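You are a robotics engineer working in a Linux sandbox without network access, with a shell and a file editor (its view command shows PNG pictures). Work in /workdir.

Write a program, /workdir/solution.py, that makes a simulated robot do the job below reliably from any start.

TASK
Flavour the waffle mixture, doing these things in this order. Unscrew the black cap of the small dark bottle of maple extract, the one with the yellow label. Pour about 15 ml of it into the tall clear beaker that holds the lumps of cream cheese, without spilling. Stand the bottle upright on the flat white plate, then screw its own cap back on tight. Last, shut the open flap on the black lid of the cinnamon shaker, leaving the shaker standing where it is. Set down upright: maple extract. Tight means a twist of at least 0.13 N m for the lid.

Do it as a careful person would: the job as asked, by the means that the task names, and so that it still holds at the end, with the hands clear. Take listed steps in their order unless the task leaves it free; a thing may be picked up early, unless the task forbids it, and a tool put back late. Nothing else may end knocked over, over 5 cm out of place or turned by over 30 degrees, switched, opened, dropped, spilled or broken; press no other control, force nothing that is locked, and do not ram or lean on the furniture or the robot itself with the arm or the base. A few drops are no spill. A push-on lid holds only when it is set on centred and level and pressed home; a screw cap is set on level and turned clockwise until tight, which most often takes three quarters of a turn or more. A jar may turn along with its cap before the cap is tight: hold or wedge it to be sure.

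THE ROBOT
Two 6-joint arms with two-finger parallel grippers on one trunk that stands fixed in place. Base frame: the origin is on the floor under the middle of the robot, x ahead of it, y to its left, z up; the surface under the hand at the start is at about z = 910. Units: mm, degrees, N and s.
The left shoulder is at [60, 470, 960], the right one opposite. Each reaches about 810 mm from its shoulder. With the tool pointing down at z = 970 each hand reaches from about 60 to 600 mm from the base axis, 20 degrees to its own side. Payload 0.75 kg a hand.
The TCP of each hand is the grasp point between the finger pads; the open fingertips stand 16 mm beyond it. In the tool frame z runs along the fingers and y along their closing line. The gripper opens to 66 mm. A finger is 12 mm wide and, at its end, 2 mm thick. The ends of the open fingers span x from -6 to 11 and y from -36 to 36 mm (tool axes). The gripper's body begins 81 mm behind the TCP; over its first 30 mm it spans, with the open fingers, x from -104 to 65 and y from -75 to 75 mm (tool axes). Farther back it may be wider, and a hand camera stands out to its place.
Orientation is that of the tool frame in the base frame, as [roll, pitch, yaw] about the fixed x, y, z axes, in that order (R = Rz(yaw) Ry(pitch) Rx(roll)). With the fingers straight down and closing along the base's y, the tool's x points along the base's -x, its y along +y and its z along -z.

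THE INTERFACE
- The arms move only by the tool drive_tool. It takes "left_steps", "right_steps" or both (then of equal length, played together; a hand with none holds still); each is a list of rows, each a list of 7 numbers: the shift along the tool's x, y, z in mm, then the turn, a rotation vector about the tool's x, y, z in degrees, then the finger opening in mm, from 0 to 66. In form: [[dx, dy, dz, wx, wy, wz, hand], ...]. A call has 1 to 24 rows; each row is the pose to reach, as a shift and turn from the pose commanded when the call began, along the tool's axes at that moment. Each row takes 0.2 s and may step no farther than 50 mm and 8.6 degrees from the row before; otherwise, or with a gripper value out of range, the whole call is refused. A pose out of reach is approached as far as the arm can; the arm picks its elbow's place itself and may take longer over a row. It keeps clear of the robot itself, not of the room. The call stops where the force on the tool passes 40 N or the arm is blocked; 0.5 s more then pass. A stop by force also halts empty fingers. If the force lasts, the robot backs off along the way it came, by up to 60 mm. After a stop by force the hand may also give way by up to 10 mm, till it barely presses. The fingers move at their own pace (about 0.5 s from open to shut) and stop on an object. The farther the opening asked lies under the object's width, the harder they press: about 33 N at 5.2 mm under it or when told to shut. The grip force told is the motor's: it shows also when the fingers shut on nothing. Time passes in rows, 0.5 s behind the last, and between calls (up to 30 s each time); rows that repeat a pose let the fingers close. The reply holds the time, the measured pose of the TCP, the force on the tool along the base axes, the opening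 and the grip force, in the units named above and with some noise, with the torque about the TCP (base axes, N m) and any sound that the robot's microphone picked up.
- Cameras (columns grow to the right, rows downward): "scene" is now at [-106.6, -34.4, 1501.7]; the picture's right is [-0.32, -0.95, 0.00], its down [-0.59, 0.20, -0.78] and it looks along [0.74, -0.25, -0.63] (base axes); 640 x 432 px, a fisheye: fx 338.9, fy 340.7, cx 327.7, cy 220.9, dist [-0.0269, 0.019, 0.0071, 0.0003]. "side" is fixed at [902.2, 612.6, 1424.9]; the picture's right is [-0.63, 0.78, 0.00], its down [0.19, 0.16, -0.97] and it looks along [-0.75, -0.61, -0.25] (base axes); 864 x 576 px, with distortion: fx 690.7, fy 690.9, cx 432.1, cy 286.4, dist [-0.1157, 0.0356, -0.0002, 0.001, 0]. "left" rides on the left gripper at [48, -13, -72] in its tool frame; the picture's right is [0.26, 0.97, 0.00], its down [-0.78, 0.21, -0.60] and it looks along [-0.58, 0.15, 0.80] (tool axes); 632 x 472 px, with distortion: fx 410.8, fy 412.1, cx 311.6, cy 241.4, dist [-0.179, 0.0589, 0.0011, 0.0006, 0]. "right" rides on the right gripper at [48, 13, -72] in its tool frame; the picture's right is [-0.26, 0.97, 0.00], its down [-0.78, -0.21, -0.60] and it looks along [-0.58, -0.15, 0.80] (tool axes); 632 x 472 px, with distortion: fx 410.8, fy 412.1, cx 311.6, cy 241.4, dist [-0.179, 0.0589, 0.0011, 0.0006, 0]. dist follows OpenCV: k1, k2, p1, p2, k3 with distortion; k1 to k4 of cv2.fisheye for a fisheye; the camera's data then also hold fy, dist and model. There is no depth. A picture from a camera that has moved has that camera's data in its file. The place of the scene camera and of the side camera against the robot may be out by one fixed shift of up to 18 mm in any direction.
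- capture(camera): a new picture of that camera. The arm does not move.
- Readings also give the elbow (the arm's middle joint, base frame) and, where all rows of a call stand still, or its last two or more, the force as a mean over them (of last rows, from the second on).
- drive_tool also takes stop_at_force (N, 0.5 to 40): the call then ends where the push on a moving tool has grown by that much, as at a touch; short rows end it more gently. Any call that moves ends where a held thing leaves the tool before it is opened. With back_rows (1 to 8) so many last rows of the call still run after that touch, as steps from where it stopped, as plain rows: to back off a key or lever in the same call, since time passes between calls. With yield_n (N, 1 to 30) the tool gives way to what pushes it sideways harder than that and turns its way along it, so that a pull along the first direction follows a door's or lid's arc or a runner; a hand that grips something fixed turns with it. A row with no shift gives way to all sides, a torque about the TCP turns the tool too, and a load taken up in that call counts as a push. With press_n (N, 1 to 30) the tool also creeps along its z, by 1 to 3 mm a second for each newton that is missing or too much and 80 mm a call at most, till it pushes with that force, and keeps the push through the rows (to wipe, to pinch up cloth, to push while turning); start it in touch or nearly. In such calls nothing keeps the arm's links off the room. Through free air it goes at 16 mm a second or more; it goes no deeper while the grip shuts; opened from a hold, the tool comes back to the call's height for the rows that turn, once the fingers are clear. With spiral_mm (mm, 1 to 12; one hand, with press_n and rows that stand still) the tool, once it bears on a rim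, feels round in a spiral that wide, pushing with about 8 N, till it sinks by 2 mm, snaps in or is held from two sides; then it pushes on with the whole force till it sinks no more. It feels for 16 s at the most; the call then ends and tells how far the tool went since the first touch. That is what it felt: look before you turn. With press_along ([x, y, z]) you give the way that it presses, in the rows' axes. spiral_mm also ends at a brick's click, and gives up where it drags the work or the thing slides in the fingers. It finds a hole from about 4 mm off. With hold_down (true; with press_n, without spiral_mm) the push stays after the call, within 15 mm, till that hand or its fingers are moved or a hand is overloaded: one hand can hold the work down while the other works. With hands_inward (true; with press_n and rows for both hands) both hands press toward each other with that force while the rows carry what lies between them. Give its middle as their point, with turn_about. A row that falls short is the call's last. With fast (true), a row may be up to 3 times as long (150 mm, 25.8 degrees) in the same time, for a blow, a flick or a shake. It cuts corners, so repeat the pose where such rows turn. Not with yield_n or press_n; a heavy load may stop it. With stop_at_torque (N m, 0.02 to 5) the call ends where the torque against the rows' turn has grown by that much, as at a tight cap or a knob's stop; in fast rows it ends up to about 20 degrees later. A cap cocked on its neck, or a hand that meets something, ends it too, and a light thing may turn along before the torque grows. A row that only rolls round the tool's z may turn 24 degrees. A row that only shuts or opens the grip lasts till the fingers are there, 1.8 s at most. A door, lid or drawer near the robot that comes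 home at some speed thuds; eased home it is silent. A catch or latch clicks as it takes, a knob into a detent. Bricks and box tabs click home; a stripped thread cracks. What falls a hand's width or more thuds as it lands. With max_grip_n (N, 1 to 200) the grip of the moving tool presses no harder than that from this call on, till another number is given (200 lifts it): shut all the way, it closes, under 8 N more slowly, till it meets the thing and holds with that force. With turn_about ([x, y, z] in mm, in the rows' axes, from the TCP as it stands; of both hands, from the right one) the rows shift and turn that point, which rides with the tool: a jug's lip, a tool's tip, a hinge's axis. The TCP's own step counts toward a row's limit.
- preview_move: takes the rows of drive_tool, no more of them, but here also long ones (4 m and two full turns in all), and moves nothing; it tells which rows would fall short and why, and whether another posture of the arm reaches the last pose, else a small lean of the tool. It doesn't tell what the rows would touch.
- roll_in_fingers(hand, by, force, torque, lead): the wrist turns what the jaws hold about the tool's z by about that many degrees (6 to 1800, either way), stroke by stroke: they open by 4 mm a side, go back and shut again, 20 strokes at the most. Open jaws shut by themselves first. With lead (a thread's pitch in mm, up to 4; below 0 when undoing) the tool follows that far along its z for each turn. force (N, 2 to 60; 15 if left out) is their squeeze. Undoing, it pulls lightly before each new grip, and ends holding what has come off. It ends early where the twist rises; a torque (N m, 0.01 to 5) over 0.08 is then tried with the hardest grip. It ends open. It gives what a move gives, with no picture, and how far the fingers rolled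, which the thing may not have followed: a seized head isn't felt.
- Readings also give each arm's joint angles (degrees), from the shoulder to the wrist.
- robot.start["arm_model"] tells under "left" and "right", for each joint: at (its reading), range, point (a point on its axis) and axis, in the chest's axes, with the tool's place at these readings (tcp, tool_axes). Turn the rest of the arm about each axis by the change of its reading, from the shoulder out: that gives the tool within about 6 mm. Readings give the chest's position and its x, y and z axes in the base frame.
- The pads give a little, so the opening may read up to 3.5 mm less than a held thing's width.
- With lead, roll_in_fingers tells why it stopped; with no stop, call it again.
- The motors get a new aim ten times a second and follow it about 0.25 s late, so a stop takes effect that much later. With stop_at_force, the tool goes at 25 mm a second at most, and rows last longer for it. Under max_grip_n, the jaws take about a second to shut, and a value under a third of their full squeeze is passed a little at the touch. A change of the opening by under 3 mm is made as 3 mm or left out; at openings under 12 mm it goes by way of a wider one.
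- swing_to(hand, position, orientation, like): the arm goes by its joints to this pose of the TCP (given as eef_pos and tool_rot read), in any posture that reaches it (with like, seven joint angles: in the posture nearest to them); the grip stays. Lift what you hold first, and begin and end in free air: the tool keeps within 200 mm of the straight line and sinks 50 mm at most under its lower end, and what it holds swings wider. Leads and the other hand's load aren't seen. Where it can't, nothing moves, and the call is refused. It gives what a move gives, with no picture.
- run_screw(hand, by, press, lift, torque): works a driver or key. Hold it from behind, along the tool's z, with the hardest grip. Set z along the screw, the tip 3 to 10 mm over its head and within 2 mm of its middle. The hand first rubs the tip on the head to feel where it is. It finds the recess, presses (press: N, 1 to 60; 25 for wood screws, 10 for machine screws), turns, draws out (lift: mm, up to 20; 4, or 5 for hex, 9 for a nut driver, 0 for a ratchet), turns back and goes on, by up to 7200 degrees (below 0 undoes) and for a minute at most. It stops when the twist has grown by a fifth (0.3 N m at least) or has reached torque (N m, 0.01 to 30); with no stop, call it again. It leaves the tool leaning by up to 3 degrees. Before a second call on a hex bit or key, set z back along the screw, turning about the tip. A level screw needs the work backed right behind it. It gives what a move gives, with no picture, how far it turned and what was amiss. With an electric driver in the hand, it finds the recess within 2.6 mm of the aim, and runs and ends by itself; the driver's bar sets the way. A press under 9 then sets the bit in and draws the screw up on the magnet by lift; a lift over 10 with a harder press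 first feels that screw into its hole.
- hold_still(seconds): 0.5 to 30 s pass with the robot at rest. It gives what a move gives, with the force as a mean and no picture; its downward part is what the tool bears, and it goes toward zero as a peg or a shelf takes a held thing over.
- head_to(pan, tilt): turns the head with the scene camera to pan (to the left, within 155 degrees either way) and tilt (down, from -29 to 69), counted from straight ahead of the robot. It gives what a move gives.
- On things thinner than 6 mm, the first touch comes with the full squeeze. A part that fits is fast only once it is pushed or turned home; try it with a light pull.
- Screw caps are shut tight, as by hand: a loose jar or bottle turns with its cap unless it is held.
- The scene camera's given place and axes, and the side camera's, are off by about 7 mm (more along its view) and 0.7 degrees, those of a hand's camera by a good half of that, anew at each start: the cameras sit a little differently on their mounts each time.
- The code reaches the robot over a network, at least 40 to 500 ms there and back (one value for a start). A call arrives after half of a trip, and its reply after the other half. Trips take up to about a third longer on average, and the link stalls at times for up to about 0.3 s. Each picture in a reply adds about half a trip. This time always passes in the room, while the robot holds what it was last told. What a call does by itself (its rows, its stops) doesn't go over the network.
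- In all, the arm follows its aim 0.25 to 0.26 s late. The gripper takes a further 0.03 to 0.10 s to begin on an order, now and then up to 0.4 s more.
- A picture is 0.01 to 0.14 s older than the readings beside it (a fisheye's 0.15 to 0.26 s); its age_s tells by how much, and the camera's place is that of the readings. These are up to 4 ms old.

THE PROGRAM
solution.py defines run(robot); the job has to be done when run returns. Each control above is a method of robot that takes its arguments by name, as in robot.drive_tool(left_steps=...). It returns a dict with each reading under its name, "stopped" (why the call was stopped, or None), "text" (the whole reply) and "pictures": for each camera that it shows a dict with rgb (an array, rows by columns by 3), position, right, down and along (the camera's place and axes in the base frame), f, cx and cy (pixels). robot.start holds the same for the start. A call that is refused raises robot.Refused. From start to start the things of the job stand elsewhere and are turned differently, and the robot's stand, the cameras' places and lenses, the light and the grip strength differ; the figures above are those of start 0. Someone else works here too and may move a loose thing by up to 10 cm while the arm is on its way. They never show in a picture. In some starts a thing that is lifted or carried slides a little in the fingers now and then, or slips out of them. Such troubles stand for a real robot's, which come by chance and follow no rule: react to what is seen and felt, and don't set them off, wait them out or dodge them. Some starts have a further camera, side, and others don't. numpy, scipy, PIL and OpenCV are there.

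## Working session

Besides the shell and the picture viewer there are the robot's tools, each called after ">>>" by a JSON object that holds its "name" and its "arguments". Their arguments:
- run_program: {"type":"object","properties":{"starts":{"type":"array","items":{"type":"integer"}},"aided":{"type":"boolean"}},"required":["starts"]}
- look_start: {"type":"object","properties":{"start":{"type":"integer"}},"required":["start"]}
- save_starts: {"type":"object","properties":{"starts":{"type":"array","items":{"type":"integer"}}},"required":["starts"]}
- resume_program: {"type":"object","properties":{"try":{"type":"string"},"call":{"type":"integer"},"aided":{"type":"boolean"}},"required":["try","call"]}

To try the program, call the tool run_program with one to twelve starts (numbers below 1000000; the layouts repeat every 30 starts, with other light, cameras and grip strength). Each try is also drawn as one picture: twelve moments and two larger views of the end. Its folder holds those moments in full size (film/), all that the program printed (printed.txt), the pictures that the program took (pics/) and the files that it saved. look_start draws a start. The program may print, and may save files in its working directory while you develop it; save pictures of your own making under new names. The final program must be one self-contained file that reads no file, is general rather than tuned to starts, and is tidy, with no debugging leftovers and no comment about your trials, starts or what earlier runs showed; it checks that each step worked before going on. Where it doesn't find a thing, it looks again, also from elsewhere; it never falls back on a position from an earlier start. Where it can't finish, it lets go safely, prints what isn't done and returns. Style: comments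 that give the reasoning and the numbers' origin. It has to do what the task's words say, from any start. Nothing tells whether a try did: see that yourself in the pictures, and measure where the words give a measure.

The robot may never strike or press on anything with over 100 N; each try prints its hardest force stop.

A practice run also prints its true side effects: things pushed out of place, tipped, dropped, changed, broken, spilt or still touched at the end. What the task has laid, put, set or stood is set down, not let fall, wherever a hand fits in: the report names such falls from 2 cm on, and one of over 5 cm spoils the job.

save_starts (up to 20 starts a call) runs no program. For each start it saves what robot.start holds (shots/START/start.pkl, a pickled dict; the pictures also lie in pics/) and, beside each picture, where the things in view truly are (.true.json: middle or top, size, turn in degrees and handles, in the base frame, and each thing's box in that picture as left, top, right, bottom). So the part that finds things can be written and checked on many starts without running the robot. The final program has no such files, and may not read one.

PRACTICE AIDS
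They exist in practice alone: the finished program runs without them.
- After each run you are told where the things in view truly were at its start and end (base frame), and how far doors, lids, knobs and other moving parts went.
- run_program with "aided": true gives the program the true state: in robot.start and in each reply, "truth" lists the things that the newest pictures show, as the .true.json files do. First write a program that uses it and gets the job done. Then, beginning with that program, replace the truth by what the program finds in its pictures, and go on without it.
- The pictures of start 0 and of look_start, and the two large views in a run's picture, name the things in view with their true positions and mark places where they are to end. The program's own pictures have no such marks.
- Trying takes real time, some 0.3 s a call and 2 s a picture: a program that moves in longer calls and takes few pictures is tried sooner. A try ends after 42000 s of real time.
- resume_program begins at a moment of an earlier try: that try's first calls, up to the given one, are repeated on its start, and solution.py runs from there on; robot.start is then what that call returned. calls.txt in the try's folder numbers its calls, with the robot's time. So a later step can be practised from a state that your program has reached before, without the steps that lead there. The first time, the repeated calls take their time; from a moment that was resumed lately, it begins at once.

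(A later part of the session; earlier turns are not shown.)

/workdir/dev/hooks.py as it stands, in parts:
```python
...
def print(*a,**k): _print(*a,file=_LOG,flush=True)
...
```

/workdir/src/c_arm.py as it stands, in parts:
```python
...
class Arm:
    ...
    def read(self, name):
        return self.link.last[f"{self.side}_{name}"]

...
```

View /workdir/m1.png

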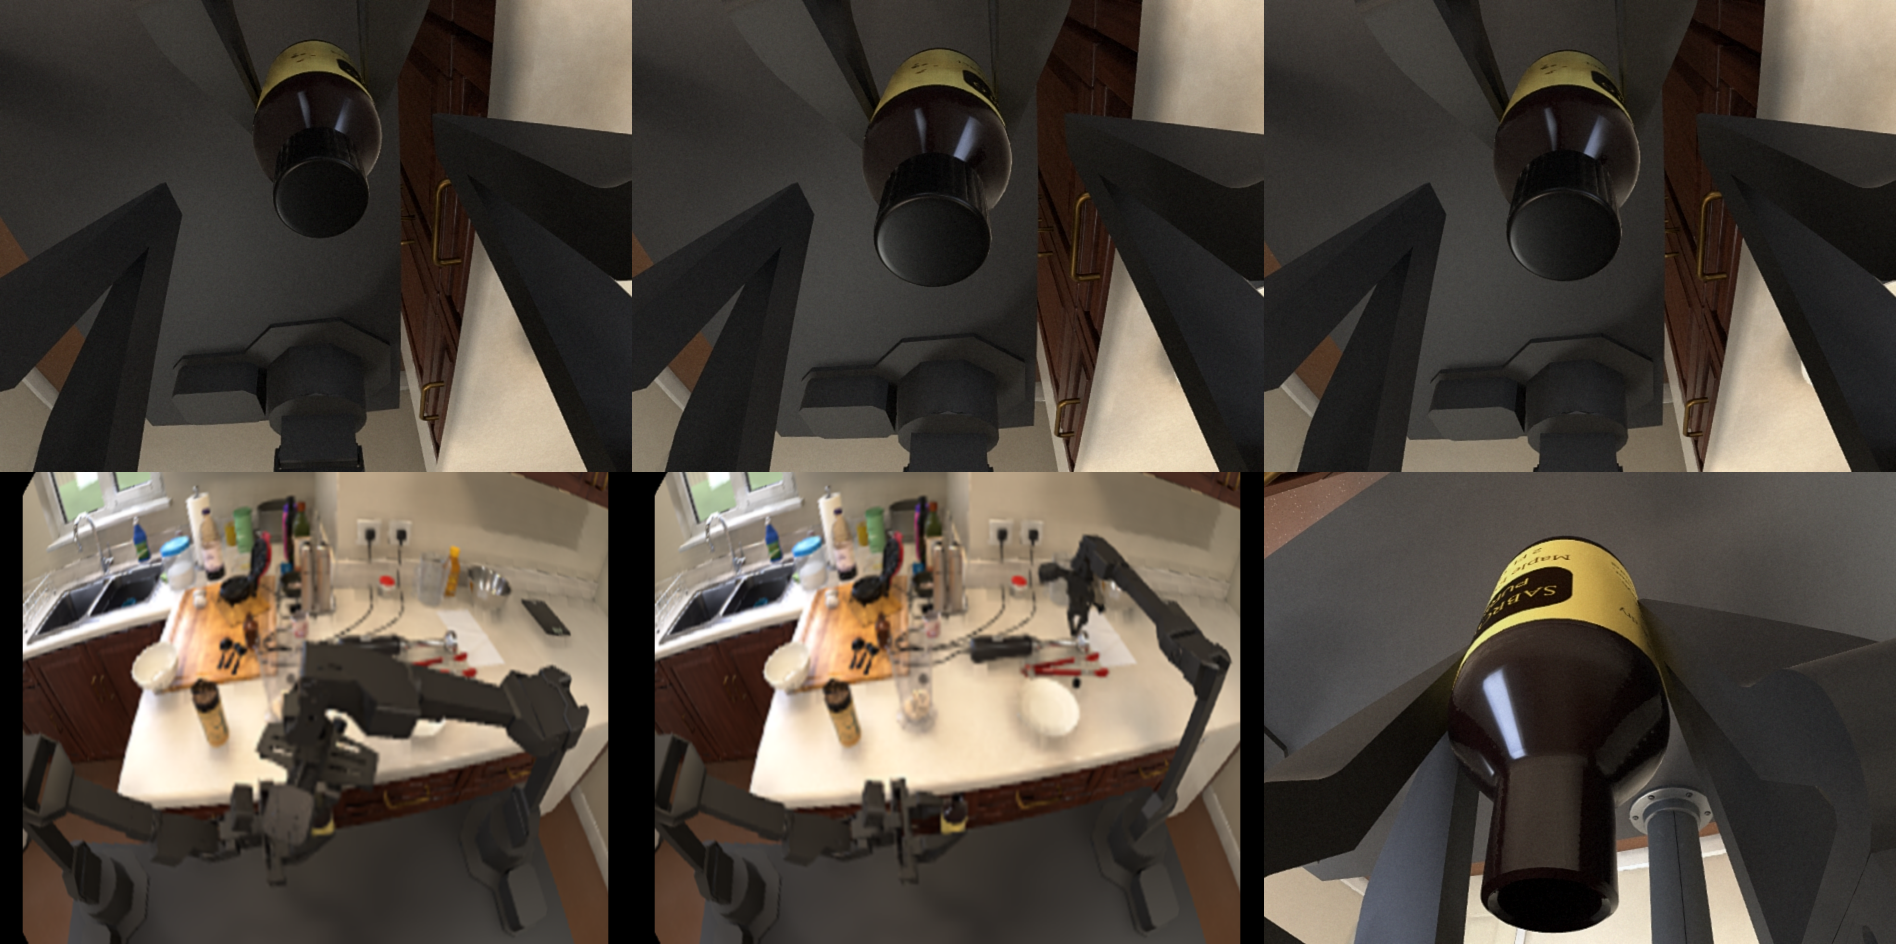

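```bash
cd /workdir; python3 - <<'E'
import glob,re
n=0
for f in sorted(glob.glob('runs/*/log.txt')):
    t=open(f).read()
    if '== park_cap' in t: n+=1
    step='start'
    for l in t.split('\n'):
        if l.startswith('=='): step=l.split()[1]
        if 'left the tool' in l or 'slid' in l: print(f.split('/')[1],'after',step,l.strip()[:150])
print(n)
E
```

```text
026_start0 after start STOP 49 stopped in row 1 (right hand): the held thing left the tool; the commanded pose is now the measured one
026_start0 after start > 49 stopped in row 1 (right hand): the held thing left the tool; the commanded pose is now the measured one
036_start2 after hand_to_left STOP 77 stopped in row 1 (right hand): the held thing left the tool; the commanded pose is now the measured one
036_start3 after hand_to_left STOP 81 stopped in row 3 (right hand): the held thing left the tool; the commanded pose is now the measured one
037_start2 after hand_to_left STOP 72 stopped in row 1 (right hand): the held thing left the tool; the commanded pose is now the measured one
037_start6 after hand_to_left STOP 39 stopped in row 1 (right hand): the held thing left the tool; the commanded pose is now the measured one
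043_start16 after start STOP 19 stopped in row 10 (right hand): the held thing left the tool; the commanded pose is now the measured one
044_start16 after watch STOP 95 stopped in row 3 (right hand): the held thing left the tool; the commanded pose is now the measured one
045_start16 after start STOP 157 stopped in row 6 (right hand): the held thing left the tool; the commanded pose is now the measured one
045_start46 after start STOP 164 stopped in row 6 (right hand): the held thing left the tool; the commanded pose is now the measured one
046_start0 after start load slid -1.5 [10.4 -0.  46.5] [-13.9   0.2 -55.6] maple  [451.0, -100.0, 1043.0] y-17.0 t1 | rel 0
046_start0 after start load slid 12.6 [ 2.2  0.8 56.9] [  0.4  -0.5 -57.3] maple  [404.0, -472.0, 1032.0] y-51.0 t1 | rel 0
046_start0 after start load slid -4.2 [-1.2  0.9 37.2] [  2.   -0.1 -57.3] maple  [405.0, -471.0, 1049.0] y-52.0 t1 | rel 0
046_start0 after start load slid -0.5 [-0.6  0.9 36.7] [  1.3   0.2 -57.3] maple  [122.0, -43.0, 1041.0] y-61.0 t2 | rel 0
046_start0 after park_cap load slid -2.6 [ 3.3  0.  40.5] [  0.2   0.8 -57.3] maple  [121.0, -37.0, 1032.0] y-62.0 t4 | rel 87
046_start12 after start load slid -0.1 [23.   0.1 36.1] [-36.3  -0.5 -44.3] maple  [475.0, -183.0, 1049.0] y-158.0 t0 | rel 0
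046_start12 after start load slid -3.4 [-1.1  0.4 38.8] [  1.5  -0.  -57.3] maple  [421.0, -623.0, 1047.0] y98.0 t1 | rel 0
046_start12 after start load slid -1.6 [-0.2  0.5 37.1] [  1.1   0.3 -57.3] maple  [129.0, -41.0, 1038.0] y114.0 t1 | rel 0
046_start12 after park_cap load slid -2.3 [ 2.1 -0.6 43.9] [ -0.2   1.3 -57.3] maple  [126.0, -40.0, 1026.0] y112.0 t4 | rel 64
046_start16 after start load slid 1.1 [ 9.8 -0.1 44.1] [-14.5  -0.2 -55.4] maple  [434.0, -74.0, 1042.0] y-75.0 t0 | rel 0
046_start16 after start load slid -0.8 [-0.9  0.2 43.1] [  0.9   0.  -57.3] maple  [446.0, -488.0, 1046.0] y-128.0 t1 | rel 0
046_start16 after start load slid -1.8 [ 0.5  0.7 41.2] [  0.1   0.1 -57.3] maple  [123.0, -41.0, 1036.0] y-133.0 t2 | rel 0
046_start16 after park_cap load slid -5.3 [ 1.8  0.  38.4] [  1.4   0.9 -57.3] maple  [120.0, -32.0, 1022.0] y-138.0 t4 | rel 83
046_start19 after start load slid -1.6 [25.  -0.6 35.9] [-35.9   0.5 -44.6] maple  [403.0, 72.0, 1049.0] y-37.0 t0 | rel 0
046_start19 after start load slid -3.3 [-0.3  0.5 41.6] [  1.4   0.3 -57.3] maple  [456.0, -448.0, 1045.0] y-93.0 t1 | rel 0
046_start19 after start load slid -1.3 [ 0.4  0.8 40.3] [  1.    0.2 -57.3] maple  [112.0, -42.0, 1034.0] y-104.0 t1 | rel 0
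046_start19 after park_cap load slid -2.2 [ 1.7  0.3 44. ] [  0.6   0.1 -57.3] maple  [111.0, -38.0, 1028.0] y-103.0 t1 | rel 83
046_start46 after start load slid 0.0 [ 5.8  0.2 41.4] [-13.4  -0.4 -55.7] maple  [437.0, -70.0, 1046.0] y-75.0 t1 | rel 0
046_start46 after start load slid 1.1 [-0.4  0.  44.4] [  0.6   0.  -57.3] maple  [444.0, -502.0, 1049.0] y-127.0 t1 | rel 0
046_start46 after start load slid -4.9 [ 0.7  0.7 39.5] [  0.8  -0.2 -57.3] maple  [118.0, -43.0, 1037.0] y-134.0 t1 | rel 0
046_start46 after park_cap load slid -6.2 [-0.5  1.  39.2] [  2.3  -0.6 -57.3] maple  [115.0, -39.0, 1029.0] y-134.0 t1 | rel 76
046_start7 after start load slid -4.1 [-0.4  0.5 39.7] [  1.1   0.4 -57.3] maple  [375.0, -191.0, 1048.0] y-5.0 t0 | rel 0
046_start7 after start load slid 0.0 [ 0.4  0.8 39.8] [  0.1   0.4 -57.3] maple  [116.0, -32.0, 1029.0] y-53.0 t1 | rel 0
046_start7 after park_cap load slid -4.4 [ 1.3 -0.7 41.3] [  1.7   1.7 -57.3] maple  [115.0, -33.0, 1022.0] y-53.0 t1 | rel 54
046_start8 after start STOP 19 stopped in row 6 (right hand): the held thing left the tool; the commanded pose is now the measured one
046_start8 after start load slid 0.1 [22.8 -0.3 35.7] [-36.6  -0.5 -44.1] maple  [344.0, -11.0, 1047.0] y-97.0 t1 | rel 0
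046_start8 after start load slid -2.8 [-2.2  0.2 41. ] [  1.8   0.2 -57.3] maple  [385.0, -363.0, 1047.0] y-109.0 t1 | rel 0
046_start8 after start load slid 5.5 [ 2.4  0.3 46.6] [ -2.9   0.8 -57.2] maple  [106.0, -32.0, 1032.0] y-133.0 t3 | rel 0
046_start8 after park_cap load slid -3.5 [ 3.9 -0.  40.3] [ -0.    0.8 -57.3] maple  [104.0, -29.0, 1023.0] y-133.0 t3 | rel 99
047_start30 after start load slid -0.8 [10.7 -0.1 43.9] [-14.5  -0.  -55.4] maple  [451.0, -99.0, 1039.0] y-17.0 t1 | rel 0
047_start30 after start load slid 1.5 [-0.8 -0.2 44.5] [  0.    0.  -57.3] maple  [409.0, -644.0, 1047.0] y-88.0 t0 | rel 0
047_start30 after start load slid -1.4 [-1.4 -0.3 43.2] [ -0.3   0.2 -57.3] maple  [130.0, -40.0, 1034.0] y-64.0 t1 | rel 0
047_start31 after start load slid -0.2 [17.7 -0.1 41.1] [-27.1  -0.1 -50.5] maple  [524.0, -154.0, 1043.0] y65.0 t1 | rel 0
047_start31 after start load slid -4.3 [ 0.5  0.6 39.1] [  1.5   0.  -57.3] maple  [422.0, -574.0, 1049.0] y-45.0 t1 | rel 0
047_start31 after start load slid 1.3 [ 0.7  0.3 40.4] [  0.6   0.4 -57.3] maple  [102.0, -37.0, 1037.0] y-35.0 t1 | rel 0
047_start31 after pour load slid -3.8 [ 2.   0.1 42.4] [  0.4   0.2 -57.3] maple  [103.0, -33.0, 1032.0] y-33.0 t0 | rel 68
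047_start32 after start load slid -0.0 [16.7 -0.1 39.8] [-27.3  -0.1 -50.4] maple  [267.0, -145.0, 1046.0] y-91.0 t1 | rel 0
047_start32 after start load slid 0.3 [-1.   0.1 44. ] [  0.6   0.1 -57.3] maple  [408.0, -634.0, 1046.0] y-175.0 t1 | rel 0
047_start32 after start load slid 6.3 [ 1.5 -0.  50.3] [ -3.8   0.3 -57.2] maple  [106.0, -36.0, 1025.0] y-160.0 t5 | rel 0
047_start32 after pour load slid -2.9 [ 2.6 -0.2 41.7] [  0.7   0.8 -57.3] maple  [104.0, -37.0, 1018.0] y-161.0 t6 | rel 57
047_start33 after start load slid -0.4 [25.3 -0.4 36.4] [-36.5  -0.  -44.1] maple  [437.0, -24.0, 1044.0] y73.0 t1 | rel 0
047_start33 after start load slid -4.0 [-0.9  0.2 39.6] [  1.6   0.3 -57.3] maple  [399.0, -416.0, 1048.0] y34.0 t1 | rel 0
047_start33 after start load slid -0.5 [ 0.   0.7 39.1] [  0.6  -0.1 -57.3] maple  [108.0, -38.0, 1038.0] y19.0 t1 | rel 0
047_start33 after pour load slid -4.2 [ 1.4  0.  41.2] [  1.5   0.3 -57.3] maple  [104.0, -36.0, 1037.0] y15.0 t1 | rel 95
047_start34 after start load slid 1.2 [-0.2 -0.3 44.5] [  0.6   0.2 -57.3] maple  [295.0, -269.0, 1047.0] y83.0 t1 | rel 0
047_start34 after start load slid -5.1 [ 1.2  0.4 39.4] [  1.3   0.3 -57.3] maple  [107.0, -36.0, 1036.0] y40.0 t1 | rel 0
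047_start34 after pour load slid -3.0 [ 2.5 -0.6 42. ] [ -0.4   1.1 -57.3] maple  [107.0, -30.0, 1034.0] y40.0 t1 | rel 66
047_start35 after start load slid -4.3 [-0.4  0.6 40.2] [  1.7   0.5 -57.3] maple  [350.0, -127.0, 1046.0] y-51.0 t1 | rel 0
047_start35 after start load slid 0.2 [-0.2  0.6 40.4] [  1.1   0.2 -57.3] maple  [126.0, -40.0, 1037.0] y-64.0 t2 | rel 0
047_start35 after pour load slid -2.1 [ 2.6 -0.6 42.6] [  0.3   1.5 -57.3] maple  [123.0, -35.0, 1026.0] y-60.0 t3 | rel 50
047_start36 after start load slid 0.8 [-1.6 -0.3 43.9] [  0.7  -0.  -57.3] maple  [355.0, -182.0, 1048.0] y-10.0 t1 | rel 0
047_start36 after start load slid -3.8 [ 0.   0.6 40.2] [  0.5  -0.  -57.3] maple  [122.0, -34.0, 1040.0] y-63.0 t2 | rel 0
047_start36 after pour load slid -3.7 [ 1.  -0.3 40.9] [  1.    0.8 -57.3] maple  [119.0, -31.0, 1031.0] y-62.0 t3 | rel 55
047_start37 after start load slid -3.4 [-0.2  0.5 41.1] [  1.6   0.3 -57.3] maple  [374.0, -191.0, 1046.0] y-5.0 t0 | rel 0
047_start37 after start load slid 0.2 [ 0.6  0.9 41.2] [  0.4   0.1 -57.3] maple  [114.0, -32.0, 1032.0] y-53.0 t1 | rel 0
047_start37 after pour load slid -3.1 [ 0.7  0.6 42.5] [  1.4  -0.2 -57.3] maple  [111.0, -32.0, 1026.0] y-53.0 t2 | rel 55
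047_start38 after start load slid -0.0 [23.6 -0.4 36.1] [-36.3  -0.2 -44.4] maple  [346.0, 5.0, 1047.0] y-102.0 t1 | rel 0
047_start38 after start load slid 1.5 [-2.1 -0.2 45.6] [  0.5  -0.  -57.3] maple  [425.0, -607.0, 1047.0] y-153.0 t1 | rel 0
047_start38 after start load slid -1.7 [-0.   0.1 43.8] [ -0.8   0.  -57.3] maple  [105.0, -34.0, 1025.0] y-134.0 t2 | rel 0
047_start38 after pour load slid -5.1 [ 1.3 -0.1 38.9] [  1.    0.3 -57.3] maple  [104.0, -26.0, 1025.0] y-134.0 t2 | rel 61
047_start39 after start load slid 0.8 [ 8.6 -0.1 43.4] [-15.1  -0.3 -55.3] maple  [450.0, -155.0, 1048.0] y117.0 t0 | rel 0
047_start39 after start load slid -5.3 [-0.2  0.6 40.2] [  1.8   0.5 -57.3] maple  [399.0, -649.0, 1043.0] y50.0 t1 | rel 0
047_start39 after start load slid 4.1 [ 1.2  0.3 44.4] [ -1.3   0.3 -57.3] maple  [106.0, -32.0, 1028.0] y74.0 t2 | rel 0
047_start39 after pour load slid -5.9 [ 2.2 -0.5 38.5] [  1.2   1.7 -57.3] maple  [103.0, -27.0, 1034.0] y68.0 t3 | rel 59
047_start41 after start load slid -0.1 [22.8 -0.2 36.1] [-36.3  -0.1 -44.4] maple  [540.0, -56.0, 1042.0] y63.0 t1 | rel 0
047_start41 after start load slid -4.2 [-0.2  0.6 40.2] [  1.5  -0.1 -57.3] maple  [540.0, -463.0, 1043.0] y20.0 t0 | rel 0
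047_start41 after start load slid -0.9 [ 0.3  0.7 39.3] [  1.    0.1 -57.3] maple  [113.0, -35.0, 1033.0] y13.0 t1 | rel 0
047_start41 after pour load slid -2.9 [ 1.2 -0.2 43.7] [  1.5   0.8 -57.3] maple  [111.0, -35.0, 1031.0] y13.0 t2 | rel 89
048_start30 after start load slid -0.3 [ 9.   0.2 44. ] [-14.1  -0.3 -55.5] maple  [452.0, -99.0, 1038.0] y-17.0 t0 | rel 0
048_start30 after start load slid 1.4 [-0.9 -0.3 45.4] [  0.4   0.2 -57.3] maple  [412.0, -647.0, 1046.0] y-88.0 t1 | rel 0
048_start30 after start load slid -2.1 [ 0.2 -0.2 43.4] [ -0.1   0.4 -57.3] maple  [126.0, -40.0, 1034.0] y-69.0 t1 | rel 0
048_start34 after start load slid -2.5 [ 1.1 -0.  41. ] [  1.    0.3 -57.3] maple  [295.0, -271.0, 1046.0] y86.0 t0 | rel 0
048_start34 after start load slid -0.6 [ 1.5  0.4 40.4] [  0.5  -0.2 -57.3] maple  [109.0, -35.0, 1036.0] y40.0 t1 | rel 0
048_start39 after start load slid -0.5 [10.3  0.1 43.7] [-14.3  -0.3 -55.5] maple  [451.0, -157.0, 1047.0] y115.0 t1 | rel 0
048_start39 after start load slid -4.1 [-0.6  0.6 38.5] [  1.9   0.1 -57.3] maple  [402.0, -647.0, 1046.0] y48.0 t1 | rel 0
048_start39 after start STOP 50 stopped in row 8 (right hand): the held thing left the tool; the commanded pose is now the measured one
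048_start40 after start load slid 0.2 [22.4 -0.  35.4] [-36.7  -0.1 -44. ] maple  [350.0, -28.0, 1049.0] y11.0 t1 | rel 0
048_start40 after start load slid -5.0 [-0.5  0.4 38.6] [  1.8   0.2 -57.3] maple  [386.0, -402.0, 1047.0] y27.0 t1 | rel 0
048_start40 after start load slid -0.8 [-1.3  0.3 37.7] [  1.5   0.4 -57.3] maple  [108.0, -34.0, 1033.0] y14.0 t1 | rel 0
048_start42 after start load slid -0.7 [23.3 -0.2 36.5] [-36.9  -0.3 -43.8] maple  [474.0, -184.0, 1048.0] y-159.0 t1 | rel 0
048_start42 after start load slid -1.0 [ 0.1  0.  43.4] [  0.9   0.4 -57.3] maple  [442.0, -551.0, 1045.0] y93.0 t1 | rel 0
048_start42 after start load slid -1.3 [ 0.9  0.5 42. ] [  0.5   0.  -57.3] maple  [126.0, -41.0, 1035.0] y98.0 t1 | rel 0
048_start43 after start load slid -4.8 [ 0.1  0.4 39.6] [  1.1   0.1 -57.3] maple  [297.0, -183.0, 1046.0] y92.0 t0 | rel 0
048_start43 after start load slid 0.5 [ 0.4  0.6 40.1] [  0.5  -0.3 -57.3] maple  [122.0, -43.0, 1038.0] y78.0 t0 | rel 0
048_start44 after start load slid -4.5 [-0.7  0.9 38.7] [  1.7  -0.2 -57.3] maple  [415.0, -147.0, 1051.0] y-23.0 t1 | rel 0
048_start44 after start load slid 0.1 [-0.   1.1 38.8] [  0.6   0.  -57.3] maple  [116.0, -38.0, 1036.0] y-72.0 t1 | rel 0
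048_start45 after start load slid -1.2 [ 9.5  0.  41.7] [-13.4   0.3 -55.7] maple  [514.0, -184.0, 1043.0] y131.0 t0 | rel 0
048_start45 after start load slid -4.0 [ 0.4  0.5 40.7] [  1.4   0.1 -57.3] maple  [434.0, -565.0, 1045.0] y38.0 t1 | rel 0
048_start45 after start load slid -0.5 [ 1.1  0.8 40.2] [  0.7  -0.3 -57.3] maple  [111.0, -36.0, 1034.0] y46.0 t1 | rel 0
049_start34 after start load slid -2.9 [ 0.6  0.4 41.8] [  0.9  -0.2 -57.3] maple  [294.0, -268.0, 1046.0] y83.0 t0 | rel 0
049_start34 after start load slid -2.2 [ 1.4  0.7 39.6] [  0.8   0.1 -57.3] maple  [111.0, -34.0, 1034.0] y36.0 t1 | rel 0
049_start40 after start load slid 0.0 [23.9 -0.2 36.3] [-37.2   0.1 -43.6] maple  [351.0, -28.0, 1046.0] y11.0 t1 | rel 0
049_start40 after start load slid -3.5 [-0.4  0.  40.9] [  1.5   0.1 -57.3] maple  [385.0, -404.0, 1046.0] y30.0 t1 | rel 0
049_start40 after start load slid 0.1 [-0.2  0.2 41. ] [  0.2   0.4 -57.3] maple  [106.0, -33.0, 1027.0] y17.0 t0 | rel 0
049_start42 after start load slid -0.2 [23.3 -0.5 38.4] [-36.6   0.2 -44.1] maple  [473.0, -182.0, 1048.0] y-158.0 t1 | rel 0
049_start42 after start load slid -3.0 [ 0.3  0.3 40.1] [  1.3   0.4 -57.3] maple  [443.0, -542.0, 1045.0] y95.0 t1 | rel 0
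049_start42 after start load slid 0.4 [ 0.7  0.5 40.4] [  0.5   0.2 -57.3] maple  [129.0, -40.0, 1036.0] y98.0 t1 | rel 0
049_start43 after start load slid -5.1 [-0.3  0.4 39.9] [  1.3   0.1 -57.3] maple  [298.0, -184.0, 1045.0] y92.0 t0 | rel 0
049_start43 after start load slid 0.0 [-0.   0.6 39.9] [  0.8  -0.  -57.3] maple  [122.0, -43.0, 1036.0] y78.0 t1 | rel 0
049_start44 after start load slid -5.4 [ 0.4  0.8 40.2] [  1.6   0.1 -57.3] maple  [414.0, -147.0, 1048.0] y-23.0 t1 | rel 0
049_start44 after start load slid -0.8 [ 0.8  1.  39.4] [  1.1   0.2 -57.3] maple  [116.0, -37.0, 1035.0] y-72.0 t1 | rel 0
049_start45 after start load slid 0.9 [ 8.  -0.  43.4] [-13.9  -0.1 -55.6] maple  [517.0, -182.0, 1039.0] y131.0 t1 | rel 0
049_start45 after start load slid -4.5 [-0.1  0.7 40.6] [  1.5  -0.  -57.3] maple  [432.0, -573.0, 1047.0] y37.0 t1 | rel 0
049_start45 after start load slid -0.5 [ 0.4  0.6 40.1] [  1.    0.  -57.3] maple  [109.0, -37.0, 1035.0] y46.0 t1 | rel 0
052_start60 after start load slid -0.1 [ 9.9 -0.1 42.4] [-14.1   0.  -55.5] maple  [451.0, -99.0, 1039.0] y-16.0 t1 | rel 0
052_start63 after start load slid -0.6 [26.   0.2 34.5] [-36.5  -0.5 -44.2] maple  [436.0, -24.0, 1048.0] y73.0 t0 | rel 0
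052_start63 after start load slid 0.9 [ 9.8  0.  44.9] [-14.4  -0.4 -55.5] maple  [437.0, -111.0, 1046.0] y67.0 t1 | rel 0
052_start63 after start load slid -4.0 [ 0.1 -0.3 39.4] [  1.    0.4 -57.3] maple  [415.0, -413.0, 1049.0] y33.0 t1 | rel 0
052_start63 after start load slid -0.4 [ 0.7 -0.1 39.1] [  0.3   0.4 -57.3] maple  [108.0, -39.0, 1039.0] y18.0 t0 | rel 0
052_start65 after start STOP 15 stopped in row 5 (right hand): the held thing left the tool; the commanded pose is now the measured one
< truncated lines 121-414 >
... left the tool; the commanded pose is now the measured one
067_start153 after start STOP 49 stopped in row 7 (right hand): the held thing left the tool; the commanded pose is now the measured one
067_start153 after dump load slid -3.2 [ 2.6  0.2 40.7] [ -0.1   0.1 -57.3] maple  [106.0, -45.0, 1025.0] y97.0 t2 | rel 91
067_start154 after start load slid 0.9 [-1.6 -0.1 45. ] [  0.5  -0.4 -57.3] maple  [297.0, -267.0, 1045.0] y83.0 t1 | rel 0
067_start154 after start load slid -4.4 [-0.2  0.7 40.6] [  0.7  -0.6 -57.3] maple  [110.0, -34.0, 1033.0] y36.0 t1 | rel 0
067_start154 after dump load slid 2.0 [ 0.4 -0.3 46.6] [  0.4   0.4 -57.3] maple  [110.0, -30.0, 1032.0] y37.0 t2 | rel 56
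069_start151 after pour load slid -5.0 [ 0.2  0.6 37.5] [  0.4   0.  -57.3] maple  [97.0, -39.0, 1018.0] y-109.0 t5 | rel 64
070_start133 after start load slid -4.7 [ 0.1  0.6 40.5] [  1.1   0.2 -57.3] maple  [299.0, -184.0, 1045.0] y91.0 t0 | rel 0
070_start133 after start load slid 0.5 [ 0.8  0.8 41. ] [  0.   -0.2 -57.3] maple  [122.0, -42.0, 1039.0] y78.0 t0 | rel 0
070_start133 after dump load slid -4.6 [ 3.2  0.4 39.7] [  0.3   0.  -57.3] maple  [123.0, -37.0, 1035.0] y77.0 t2 | rel 52
070_start134 after start load slid 0.5 [-1.4 -0.3 44.2] [  0.8   0.4 -57.3] maple  [417.0, -146.0, 1044.0] y-23.0 t0 | rel 0
070_start134 after start load slid -3.4 [-0.4  0.1 40.8] [  0.9   0.5 -57.3] maple  [117.0, -32.0, 1041.0] y-72.0 t2 | rel 0
070_start134 after dump load slid -2.7 [ 1.5 -0.3 41.7] [  1.3   0.7 -57.3] maple  [110.0, -32.0, 1036.0] y-73.0 t1 | rel 70
070_start135 after start load slid 0.1 [ 8.8 -0.3 43. ] [-14.6   0.2 -55.4] maple  [515.0, -181.0, 1045.0] y131.0 t1 | rel 0
070_start135 after start load slid -4.2 [-0.   0.6 39.2] [  1.4   0.1 -57.3] maple  [445.0, -586.0, 1048.0] y52.0 t1 | rel 0
070_start135 after start load slid -1.8 [ 0.7  0.8 37.4] [  1.2   0.3 -57.3] maple  [109.0, -36.0, 1034.0] y63.0 t1 | rel 0
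070_start135 after dump load slid -5.0 [ 1.4  0.1 40.6] [  0.8   0.5 -57.3] maple  [111.0, -36.0, 1028.0] y64.0 t1 | rel 59
070_start136 after start load slid -1.5 [ 6.7 -0.1 44.7] [-13.2   0.1 -55.8] maple  [437.0, -69.0, 1046.0] y-76.0 t2 | rel 0
070_start136 after start load slid 1.0 [-2.4  0.1 43.5] [  0.8   0.  -57.3] maple  [449.0, -494.0, 1048.0] y-126.0 t1 | rel 0
070_start136 after start load slid -5.5 [-1.3  1.  38. ] [  1.   -0.  -57.3] maple  [119.0, -42.0, 1036.0] y-132.0 t1 | rel 0
070_start136 after dump load slid -3.6 [ 1.4  0.2 41.1] [  1.3   0.5 -57.3] maple  [116.0, -38.0, 1033.0] y-138.0 t2 | rel 76
070_start137 after start load slid 1.8 [-0.7 -0.2 45.5] [  0.3   0.2 -57.3] maple  [312.0, -132.0, 1046.0] y116.0 t1 | rel 0
070_start137 after start load slid -5.7 [ 0.6  0.3 39.8] [  1.    0.4 -57.3] maple  [107.0, -32.0, 1040.0] y12.0 t3 | rel 0
070_start137 after dump load slid -4.3 [-0.3 -0.4 40. ] [  1.7   0.9 -57.3] maple  [103.0, -30.0, 1031.0] y13.0 t3 | rel 55
070_start138 after start STOP 16 stopped in row 5 (right hand): the held thing left the tool; the commanded pose is now the measured one
070_start138 after start load slid -0.3 [ 9.   0.1 42.7] [-13.5   0.2 -55.7] maple  [274.0, -73.0, 1046.0] y100.0 t1 | rel 0
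070_start138 after start load slid -4.9 [-0.8  0.9 38.2] [  1.9  -0.  -57.3] maple  [413.0, -627.0, 1048.0] y-2.0 t1 | rel 0
070_start138 after start load slid -0.6 [-0.2  0.8 37.6] [  1.2   0.2 -57.3] maple  [115.0, -36.0, 1046.0] y16.0 t3 | rel 0
070_start138 after dump load slid -2.0 [ 1.7  0.1 41.1] [  0.4   0.5 -57.3] maple  [112.0, -29.0, 1042.0] y12.0 t3 | rel 64
070_start139 after start load slid -0.3 [23.7 -0.4 36. ] [-35.7   0.4 -44.8] maple  [402.0, 72.0, 1049.0] y-37.0 t1 | rel 0
070_start139 after start load slid -2.1 [-0.   0.5 41.7] [  1.2   0.2 -57.3] maple  [484.0, -480.0, 1047.0] y-97.0 t1 | rel 0
070_start139 after start load slid -1.8 [ 0.7  0.8 39.9] [  0.9  -0.1 -57.3] maple  [114.0, -40.0, 1037.0] y-104.0 t1 | rel 0
070_start139 after dump load slid -3.2 [-0.4  0.4 41.3] [  1.9   0.4 -57.3] maple  [114.0, -34.0, 1035.0] y-102.0 t1 | rel 76
070_start150 after start load slid 1.0 [ 7.6 -0.1 45.6] [-14.   -0.1 -55.6] maple  [452.0, -98.0, 1046.0] y-16.0 t1 | rel 0
070_start150 after start load slid -4.6 [ 0.7  0.5 38.7] [  1.6   0.1 -57.3] maple  [399.0, -429.0, 1048.0] y-47.0 t1 | rel 0
070_start150 after start load slid 0.5 [ 1.4  0.8 39.3] [  0.3  -0.2 -57.3] maple  [122.0, -39.0, 1038.0] y-62.0 t1 | rel 0
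070_start150 after dump load slid -1.4 [ 1.4 -0.3 41.4] [  1.7   0.9 -57.3] maple  [126.0, -31.0, 1028.0] y-62.0 t1 | rel 89
070_start152 after start load slid -0.1 [16.9 -0.7 38. ] [-25.1   0.8 -51.5] maple  [263.0, -146.0, 1049.0] y-90.0 t2 | rel 0
070_start152 after start load slid 1.6 [-0.7  0.1 44.2] [  0.3  -0.  -57.3] maple  [410.0, -625.0, 1048.0] y-171.0 t1 | rel 0
070_start152 after start load slid -5.0 [ 0.8  0.7 39.2] [  0.8  -0.1 -57.3] maple  [105.0, -33.0, 1036.0] y-153.0 t1 | rel 0
070_start152 after dump load slid -4.4 [ 1.7 -0.  40.4] [  1.    0.5 -57.3] maple  [103.0, -29.0, 1025.0] y-154.0 t2 | rel 55
070_start153 after start load slid -0.3 [24.2 -0.4 34.2] [-30.    1.3 -48.8] maple  [434.0, -24.0, 1045.0] y76.0 t5 | rel 0
070_start153 after start load slid -3.4 [-0.8  0.6 40.6] [  1.5  -0.  -57.3] maple  [425.0, -423.0, 1045.0] y35.0 t1 | rel 0
070_start153 after start load slid 0.7 [ 1.2  0.9 41.3] [ -0.1   0.3 -57.3] maple  [109.0, -40.0, 1034.0] y21.0 t0 | rel 0
070_start153 after dump load slid -1.9 [ 1.7  0.2 40.6] [ -0.1  -0.2 -57.3] maple  [109.0, -35.0, 1026.0] y20.0 t1 | rel 91
070_start154 after start load slid 0.5 [-1.2 -0.1 46.7] [  0.4   0.1 -57.3] maple  [295.0, -268.0, 1045.0] y83.0 t0 | rel 0
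070_start154 after start load slid -4.2 [ 0.   0.6 42.5] [  0.7  -0.3 -57.3] maple  [111.0, -34.0, 1031.0] y36.0 t1 | rel 0
070_start154 after dump load slid -0.5 [ 1.3  0.1 45.5] [ -0.7  -0.3 -57.3] maple  [109.0, -30.0, 1023.0] y37.0 t1 | rel 49
070_start155 after start load slid -0.1 [ 0.1  0.2 48.7] [ -0.1  -0.3 -57.3] maple  [349.0, -127.0, 1040.0] y-50.0 t0 | rel 0
070_start155 after start load slid -3.2 [ 1.2  0.3 45.5] [ -0.1  -0.  -57.3] maple  [119.0, -42.0, 1039.0] y-63.0 t1 | rel 0
070_start155 after dump load slid -3.1 [ 1.4  1.1 42.3] [  1.   -1.1 -57.3] maple  [116.0, -39.0, 1035.0] y-63.0 t0 | rel 54
072_start24 after start load slid 9.1 [ 9.5  0.  52. ] [-14.5  -0.3 -55.4] maple  [458.0, -62.0, 1043.0] y-177.0 t2 | rel 0
072_start24 after start load slid 1.0 [ 8.5 -0.2 43. ] [-14.6   0.2 -55.4] maple  [447.0, -74.0, 1047.0] y-177.0 t0 | rel 0
072_start24 after start load slid -5.1 [-0.4  0.5 38.9] [  1.4   0.3 -57.3] maple  [509.0, -408.0, 1043.0] y143.0 t0 | rel 0
072_start24 after start load slid 0.5 [-0.6  0.9 39.4] [  0.6  -0.  -57.3] maple  [102.0, -38.0, 1034.0] y128.0 t1 | rel 0
072_start24 after park_cap load slid -3.2 [ 1.8  0.2 41.9] [ -0.    0.1 -57.3] maple  [102.0, -39.0, 1032.0] y128.0 t2 | rel 86
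072_start25 after start load slid 9.6 [30.3 -0.5 42.7] [-35.5   0.6 -45. ] maple  [512.0, -13.0, 1028.0] y-64.0 t1 | rel 0
072_start25 after start load slid -2.3 [26.5 -0.6 35.8] [-35.7   0.7 -44.8] maple  [510.0, -18.0, 1043.0] y-63.0 t0 | rel 0
072_start25 after start load slid -5.1 [-1.3  0.3 37.9] [  2.3  -0.1 -57.3] maple  [453.0, -473.0, 1046.0] y-109.0 t1 | rel 0
072_start25 after start load slid 3.8 [-0.7  0.5 41.7] [ -0.6  -0.2 -57.3] maple  [115.0, -37.0, 1034.0] y-111.0 t1 | rel 0
072_start25 after park_cap load slid -5.4 [ 0.4  0.4 38.9] [  1.8  -0.3 -57.3] maple  [115.0, -37.0, 1045.0] y-113.0 t6 | rel 47
072_start28 after start load slid 21.3 [38.  -0.4 52.1] [-37.4   0.4 -43.4] maple  [339.0, -112.0, 1025.0] y-180.0 t1 | rel 0
072_start28 after start load slid 16.2 [34.4  0.3 49.7] [-37.1  -0.7 -43.6] maple  [334.0, -108.0, 1028.0] y-178.0 t1 | rel 0
072_start28 after start load slid 0.4 [22.1 -0.5 35.7] [-36.6   0.4 -44.1] maple  [333.0, -112.0, 1049.0] y-177.0 t1 | rel 0
072_start28 after start load slid -1.3 [ 0.1  0.3 43.3] [  0.8   0.  -57.3] maple  [382.0, -670.0, 1046.0] y96.0 t0 | rel 0
072_start28 after start load slid -4.1 [ 1.   0.8 39.3] [  0.9  -0.1 -57.3] maple  [109.0, -39.0, 1040.0] y122.0 t2 | rel 0
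072_start28 after park_cap load slid -4.5 [ 0.6  0.4 40.2] [  0.9  -0.2 -57.3] maple  [109.0, -41.0, 1038.0] y122.0 t2 | rel 58
072_start54 after start load slid 0.5 [ 8.3 -0.2 42.6] [-14.3  -0.1 -55.5] maple  [456.0, -63.0, 1049.0] y-178.0 t1 | rel 0
072_start54 after start load slid -5.2 [-0.9  0.8 39.4] [  2.    0.1 -57.3] maple  [530.0, -423.0, 1044.0] y142.0 t1 | rel 0
072_start54 after start load slid -0.1 [-0.5  1.  39.3] [  1.5   0.1 -57.3] maple  [105.0, -33.0, 1028.0] y131.0 t1 | rel 0
072_start54 after park_cap load slid -4.5 [ 1.4  0.1 40.3] [  1.    0.6 -57.3] maple  [106.0, -31.0, 1038.0] y130.0 t1 | rel 79
072_start84 after start load slid 2.7 [17.3 -0.3 42.2] [-27.4  -0.3 -50.3] maple  [456.0, -68.0, 1048.0] y176.0 t1 | rel 0
072_start84 after start load slid -4.1 [-0.   0.4 40.9] [  1.5   0.4 -57.3] maple  [530.0, -409.0, 1038.0] y135.0 t1 | rel 0
072_start84 after start load slid -0.6 [ 0.9  0.8 40.3] [  0.8   0.1 -57.3] maple  [104.0, -33.0, 1026.0] y123.0 t1 | rel 0
072_start84 after park_cap load slid -4.4 [ 3.1  0.2 39.7] [ -0.7   0.5 -57.3] maple  [105.0, -38.0, 1026.0] y122.0 t1 | rel 89
075_start114 after start load slid -0.1 [ 8.3 -0.4 46.4] [-15.1   0.1 -55.3] maple  [457.0, -64.0, 1037.0] y-179.0 t0 | rel 0
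075_start114 after start load slid -2.7 [-0.1  0.3 41.9] [  1.2   0.5 -57.3] maple  [529.0, -431.0, 1045.0] y140.0 t1 | rel 0
075_start114 after start load slid -1.7 [ 0.5  0.4 40.2] [  0.9   0.5 -57.3] maple  [103.0, -37.0, 1024.0] y130.0 t2 | rel 0
075_start114 after pour load slid -2.4 [ 3.   0.1 41.5] [ -0.3   0.5 -57.3] maple  [106.0, -33.0, 1022.0] y129.0 t2 | rel 83
075_start50 after start load slid -4.5 [-1.4  0.7 40.2] [  2.2   0.1 -57.3] maple  [403.0, -146.0, 1041.0] y50.0 t1 | rel 0
075_start50 after start load slid -0.7 [-0.4  1.2 39.5] [  1.1  -0.1 -57.3] maple  [115.0, -42.0, 1040.0] y-1.0 t2 | rel 0
075_start50 after pour load slid -3.7 [ 0.7  0.1 41.3] [  0.5   0.6 -57.3] maple  [113.0, -41.0, 1036.0] y0.0 t3 | rel 48
075_start51 after start STOP 15 stopped in row 6 (right hand): the held thing left the tool; the commanded pose is now the measured one
075_start51 after pour load slid -0.1 [ 2.8 -0.3 45.4] [ -0.5   0.2 -57.3] maple  [114.0, -39.0, 1029.0] y-3.0 t3 | rel 63
075_start52 after start load slid 0.3 [17.6 -0.1 39.8] [-25.9  -0.1 -51.1] maple  [341.0, -88.0, 1048.0] y-94.0 t1 | rel 0
075_start52 after start load slid 0.4 [ 0.7 -0.2 44.6] [  0.4   0.2 -57.3] maple  [404.0, -661.0, 1042.0] y-163.0 t0 | rel 0
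075_start52 after start load slid -4.0 [ 2.1  0.3 40.6] [  0.5   0.  -57.3] maple  [124.0, -44.0, 1039.0] y-142.0 t1 | rel 0
075_start52 after pour load slid -4.3 [ 2.3  0.2 39.7] [  1.7   0.2 -57.3] maple  [121.0, -42.0, 1028.0] y-142.0 t3 | rel 52
075_start54 after start STOP 19 stopped in row 5 (right hand): the held thing left the tool; the commanded pose is now the measured one
075_start54 after start load slid -1.0 [ 6.3  0.5 42.8] [-12.7  -0.5 -55.9] maple  [442.0, -81.0, 1048.0] y176.0 t2 | rel 0
075_start54 after start load slid -4.3 [-0.9  0.8 38. ] [  1.7  -0.  -57.3] maple  [527.0, -423.0, 1045.0] y136.0 t0 | rel 0
075_start54 after start load slid 1.0 [-0.4  0.9 39. ] [  0.8  -0.2 -57.3] maple  [104.0, -32.0, 1040.0] y125.0 t3 | rel 0
075_start54 after pour load slid -4.3 [ 2.5 -0.7 42.2] [  0.2   1.9 -57.3] maple  [103.0, -29.0, 1039.0] y127.0 t3 | rel 84
075_start55 after start load slid -1.7 [24.9 -0.6 36.3] [-36.4   0.3 -44.2] maple  [512.0, -13.0, 1047.0] y-64.0 t1 | rel 0
075_start55 after start load slid -4.2 [-0.2  0.7 38.9] [  1.5  -0.1 -57.3] maple  [447.0, -472.0, 1048.0] y-111.0 t1 | rel 0
075_start55 after start load slid -1.8 [-0.5  0.9 37.1] [  1.    0.  -57.3] maple  [113.0, -39.0, 1036.0] y-112.0 t1 | rel 0
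075_start55 after pour load slid -5.4 [-1.   0.6 38.7] [  1.6   0.2 -57.3] maple  [112.0, -37.0, 1032.0] y-113.0 t2 | rel 86
075_start56 after start load slid 0.1 [16.1  0.  40.7] [-27.6  -0.5 -50.2] maple  [397.0, -57.0, 1047.0] y70.0 t1 | rel 0
075_start56 after start load slid -3.6 [ 0.9  0.6 40.2] [  1.6   0.2 -57.3] maple  [428.0, -540.0, 1047.0] y8.0 t1 | rel 0
075_start56 after start load slid -1.2 [ 1.6  0.8 39. ] [  1.1   0.2 -57.3] maple  [101.0, -38.0, 1035.0] y13.0 t1 | rel 0
075_start56 after pour load slid -4.5 [ 3.3 -0.4 39. ] [  0.6   1.6 -57.3] maple  [100.0, -39.0, 1028.0] y13.0 t2 | rel 70
075_start57 after start load slid 0.5 [21.9  0.1 36.3] [-36.1  -1.  -44.5] maple  [370.0, -94.0, 1048.0] y140.0 t2 | rel 0
075_start57 after start load slid -1.4 [-1.   0.6 42.4] [  1.1  -0.  -57.3] maple  [414.0, -630.0, 1046.0] y63.0 t1 | rel 0
075_start57 after start load slid -2.7 [ 0.1  1.3 39.8] [  0.9  -0.4 -57.3] maple  [117.0, -37.0, 1036.0] y80.0 t1 | rel 0
075_start57 after pour load slid -3.1 [ 1.1  0.  41.1] [  0.3   0.5 -57.3] maple  [116.0, -37.0, 1025.0] y81.0 t3 | rel 56
075_start58 after start load slid -0.1 [22.  -0.2 37. ] [-36.1  -0.3 -44.5] maple  [340.0, -110.0, 1048.0] y177.0 t2 | rel 0
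075_start58 after start load slid -5.5 [-0.4  0.7 39.2] [  1.6   0.1 -57.3] maple  [376.0, -687.0, 1048.0] y90.0 t1 | rel 0
075_start58 after start load slid -0.8 [ 0.1  0.6 38.4] [  1.    0.2 -57.3] maple  [116.0, -42.0, 1035.0] y116.0 t1 | rel 0
075_start58 after pour load slid -4.0 [ 2.3 -0.1 40.5] [  0.4   0.7 -57.3] maple  [115.0, -39.0, 1035.0] y116.0 t3 | rel 47
075_start59 after start load slid 3.3 [-2.4 -0.7 44.9] [  0.1  -0.1 -57.3] maple  [442.0, -164.0, 1051.0] y-147.0 t1 | rel 0
075_start59 after start load slid -6.6 [-0.3  0.7 38.3] [  0.8  -0.4 -57.3] maple  [110.0, -35.0, 1042.0] y169.0 t1 | rel 0
075_start59 after pour load slid -2.5 [ 1.2 -0.  39.8] [  1.4   0.7 -57.3] maple  [108.0, -25.0, 1024.0] y173.0 t5 | rel 61
075_start84 after start load slid 3.0 [15.7 -0.5 43.2] [-28.  -0. -50.] maple  [458.0, -64.0, 1051.0] y-178.0 t2 | rel 0
075_start84 after start load slid -4.7 [-0.5  0.8 39.4] [  1.8   0.2 -57.3] maple  [531.0, -407.0, 1043.0] y143.0 t0 | rel 0
075_start84 after start load slid 0.1 [-0.8  1.1 39.5] [  1.    0.  -57.3] maple  [104.0, -34.0, 1034.0] y128.0 t1 | rel 0
075_start84 after pour load slid -7.3 [ 3.   0.5 36.7] [  0.6   0.5 -57.3] maple  [106.0, -32.0, 1026.0] y128.0 t2 | rel 81
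075_start85 after start load slid -0.2 [21.7 -0.5 33.9] [-34.6   0.8 -45.7] maple  [513.0, -15.0, 1052.0] y-65.0 t2 | rel 0
075_start85 after start load slid -4.1 [-1.1  0.3 38.7] [  1.9   0.6 -57.3] maple  [453.0, -475.0, 1048.0] y-111.0 t1 | rel 0
075_start85 after start load slid -0.2 [-0.5  0.4 38.5] [  1.1   0.8 -57.3] maple  [117.0, -39.0, 1035.0] y-116.0 t1 | rel 0
075_start85 after pour load slid -5.5 [ 1.4  0.2 40.2] [  1.2   0.8 -57.3] maple  [117.0, -33.0, 1031.0] y-114.0 t2 | rel 80
155
```

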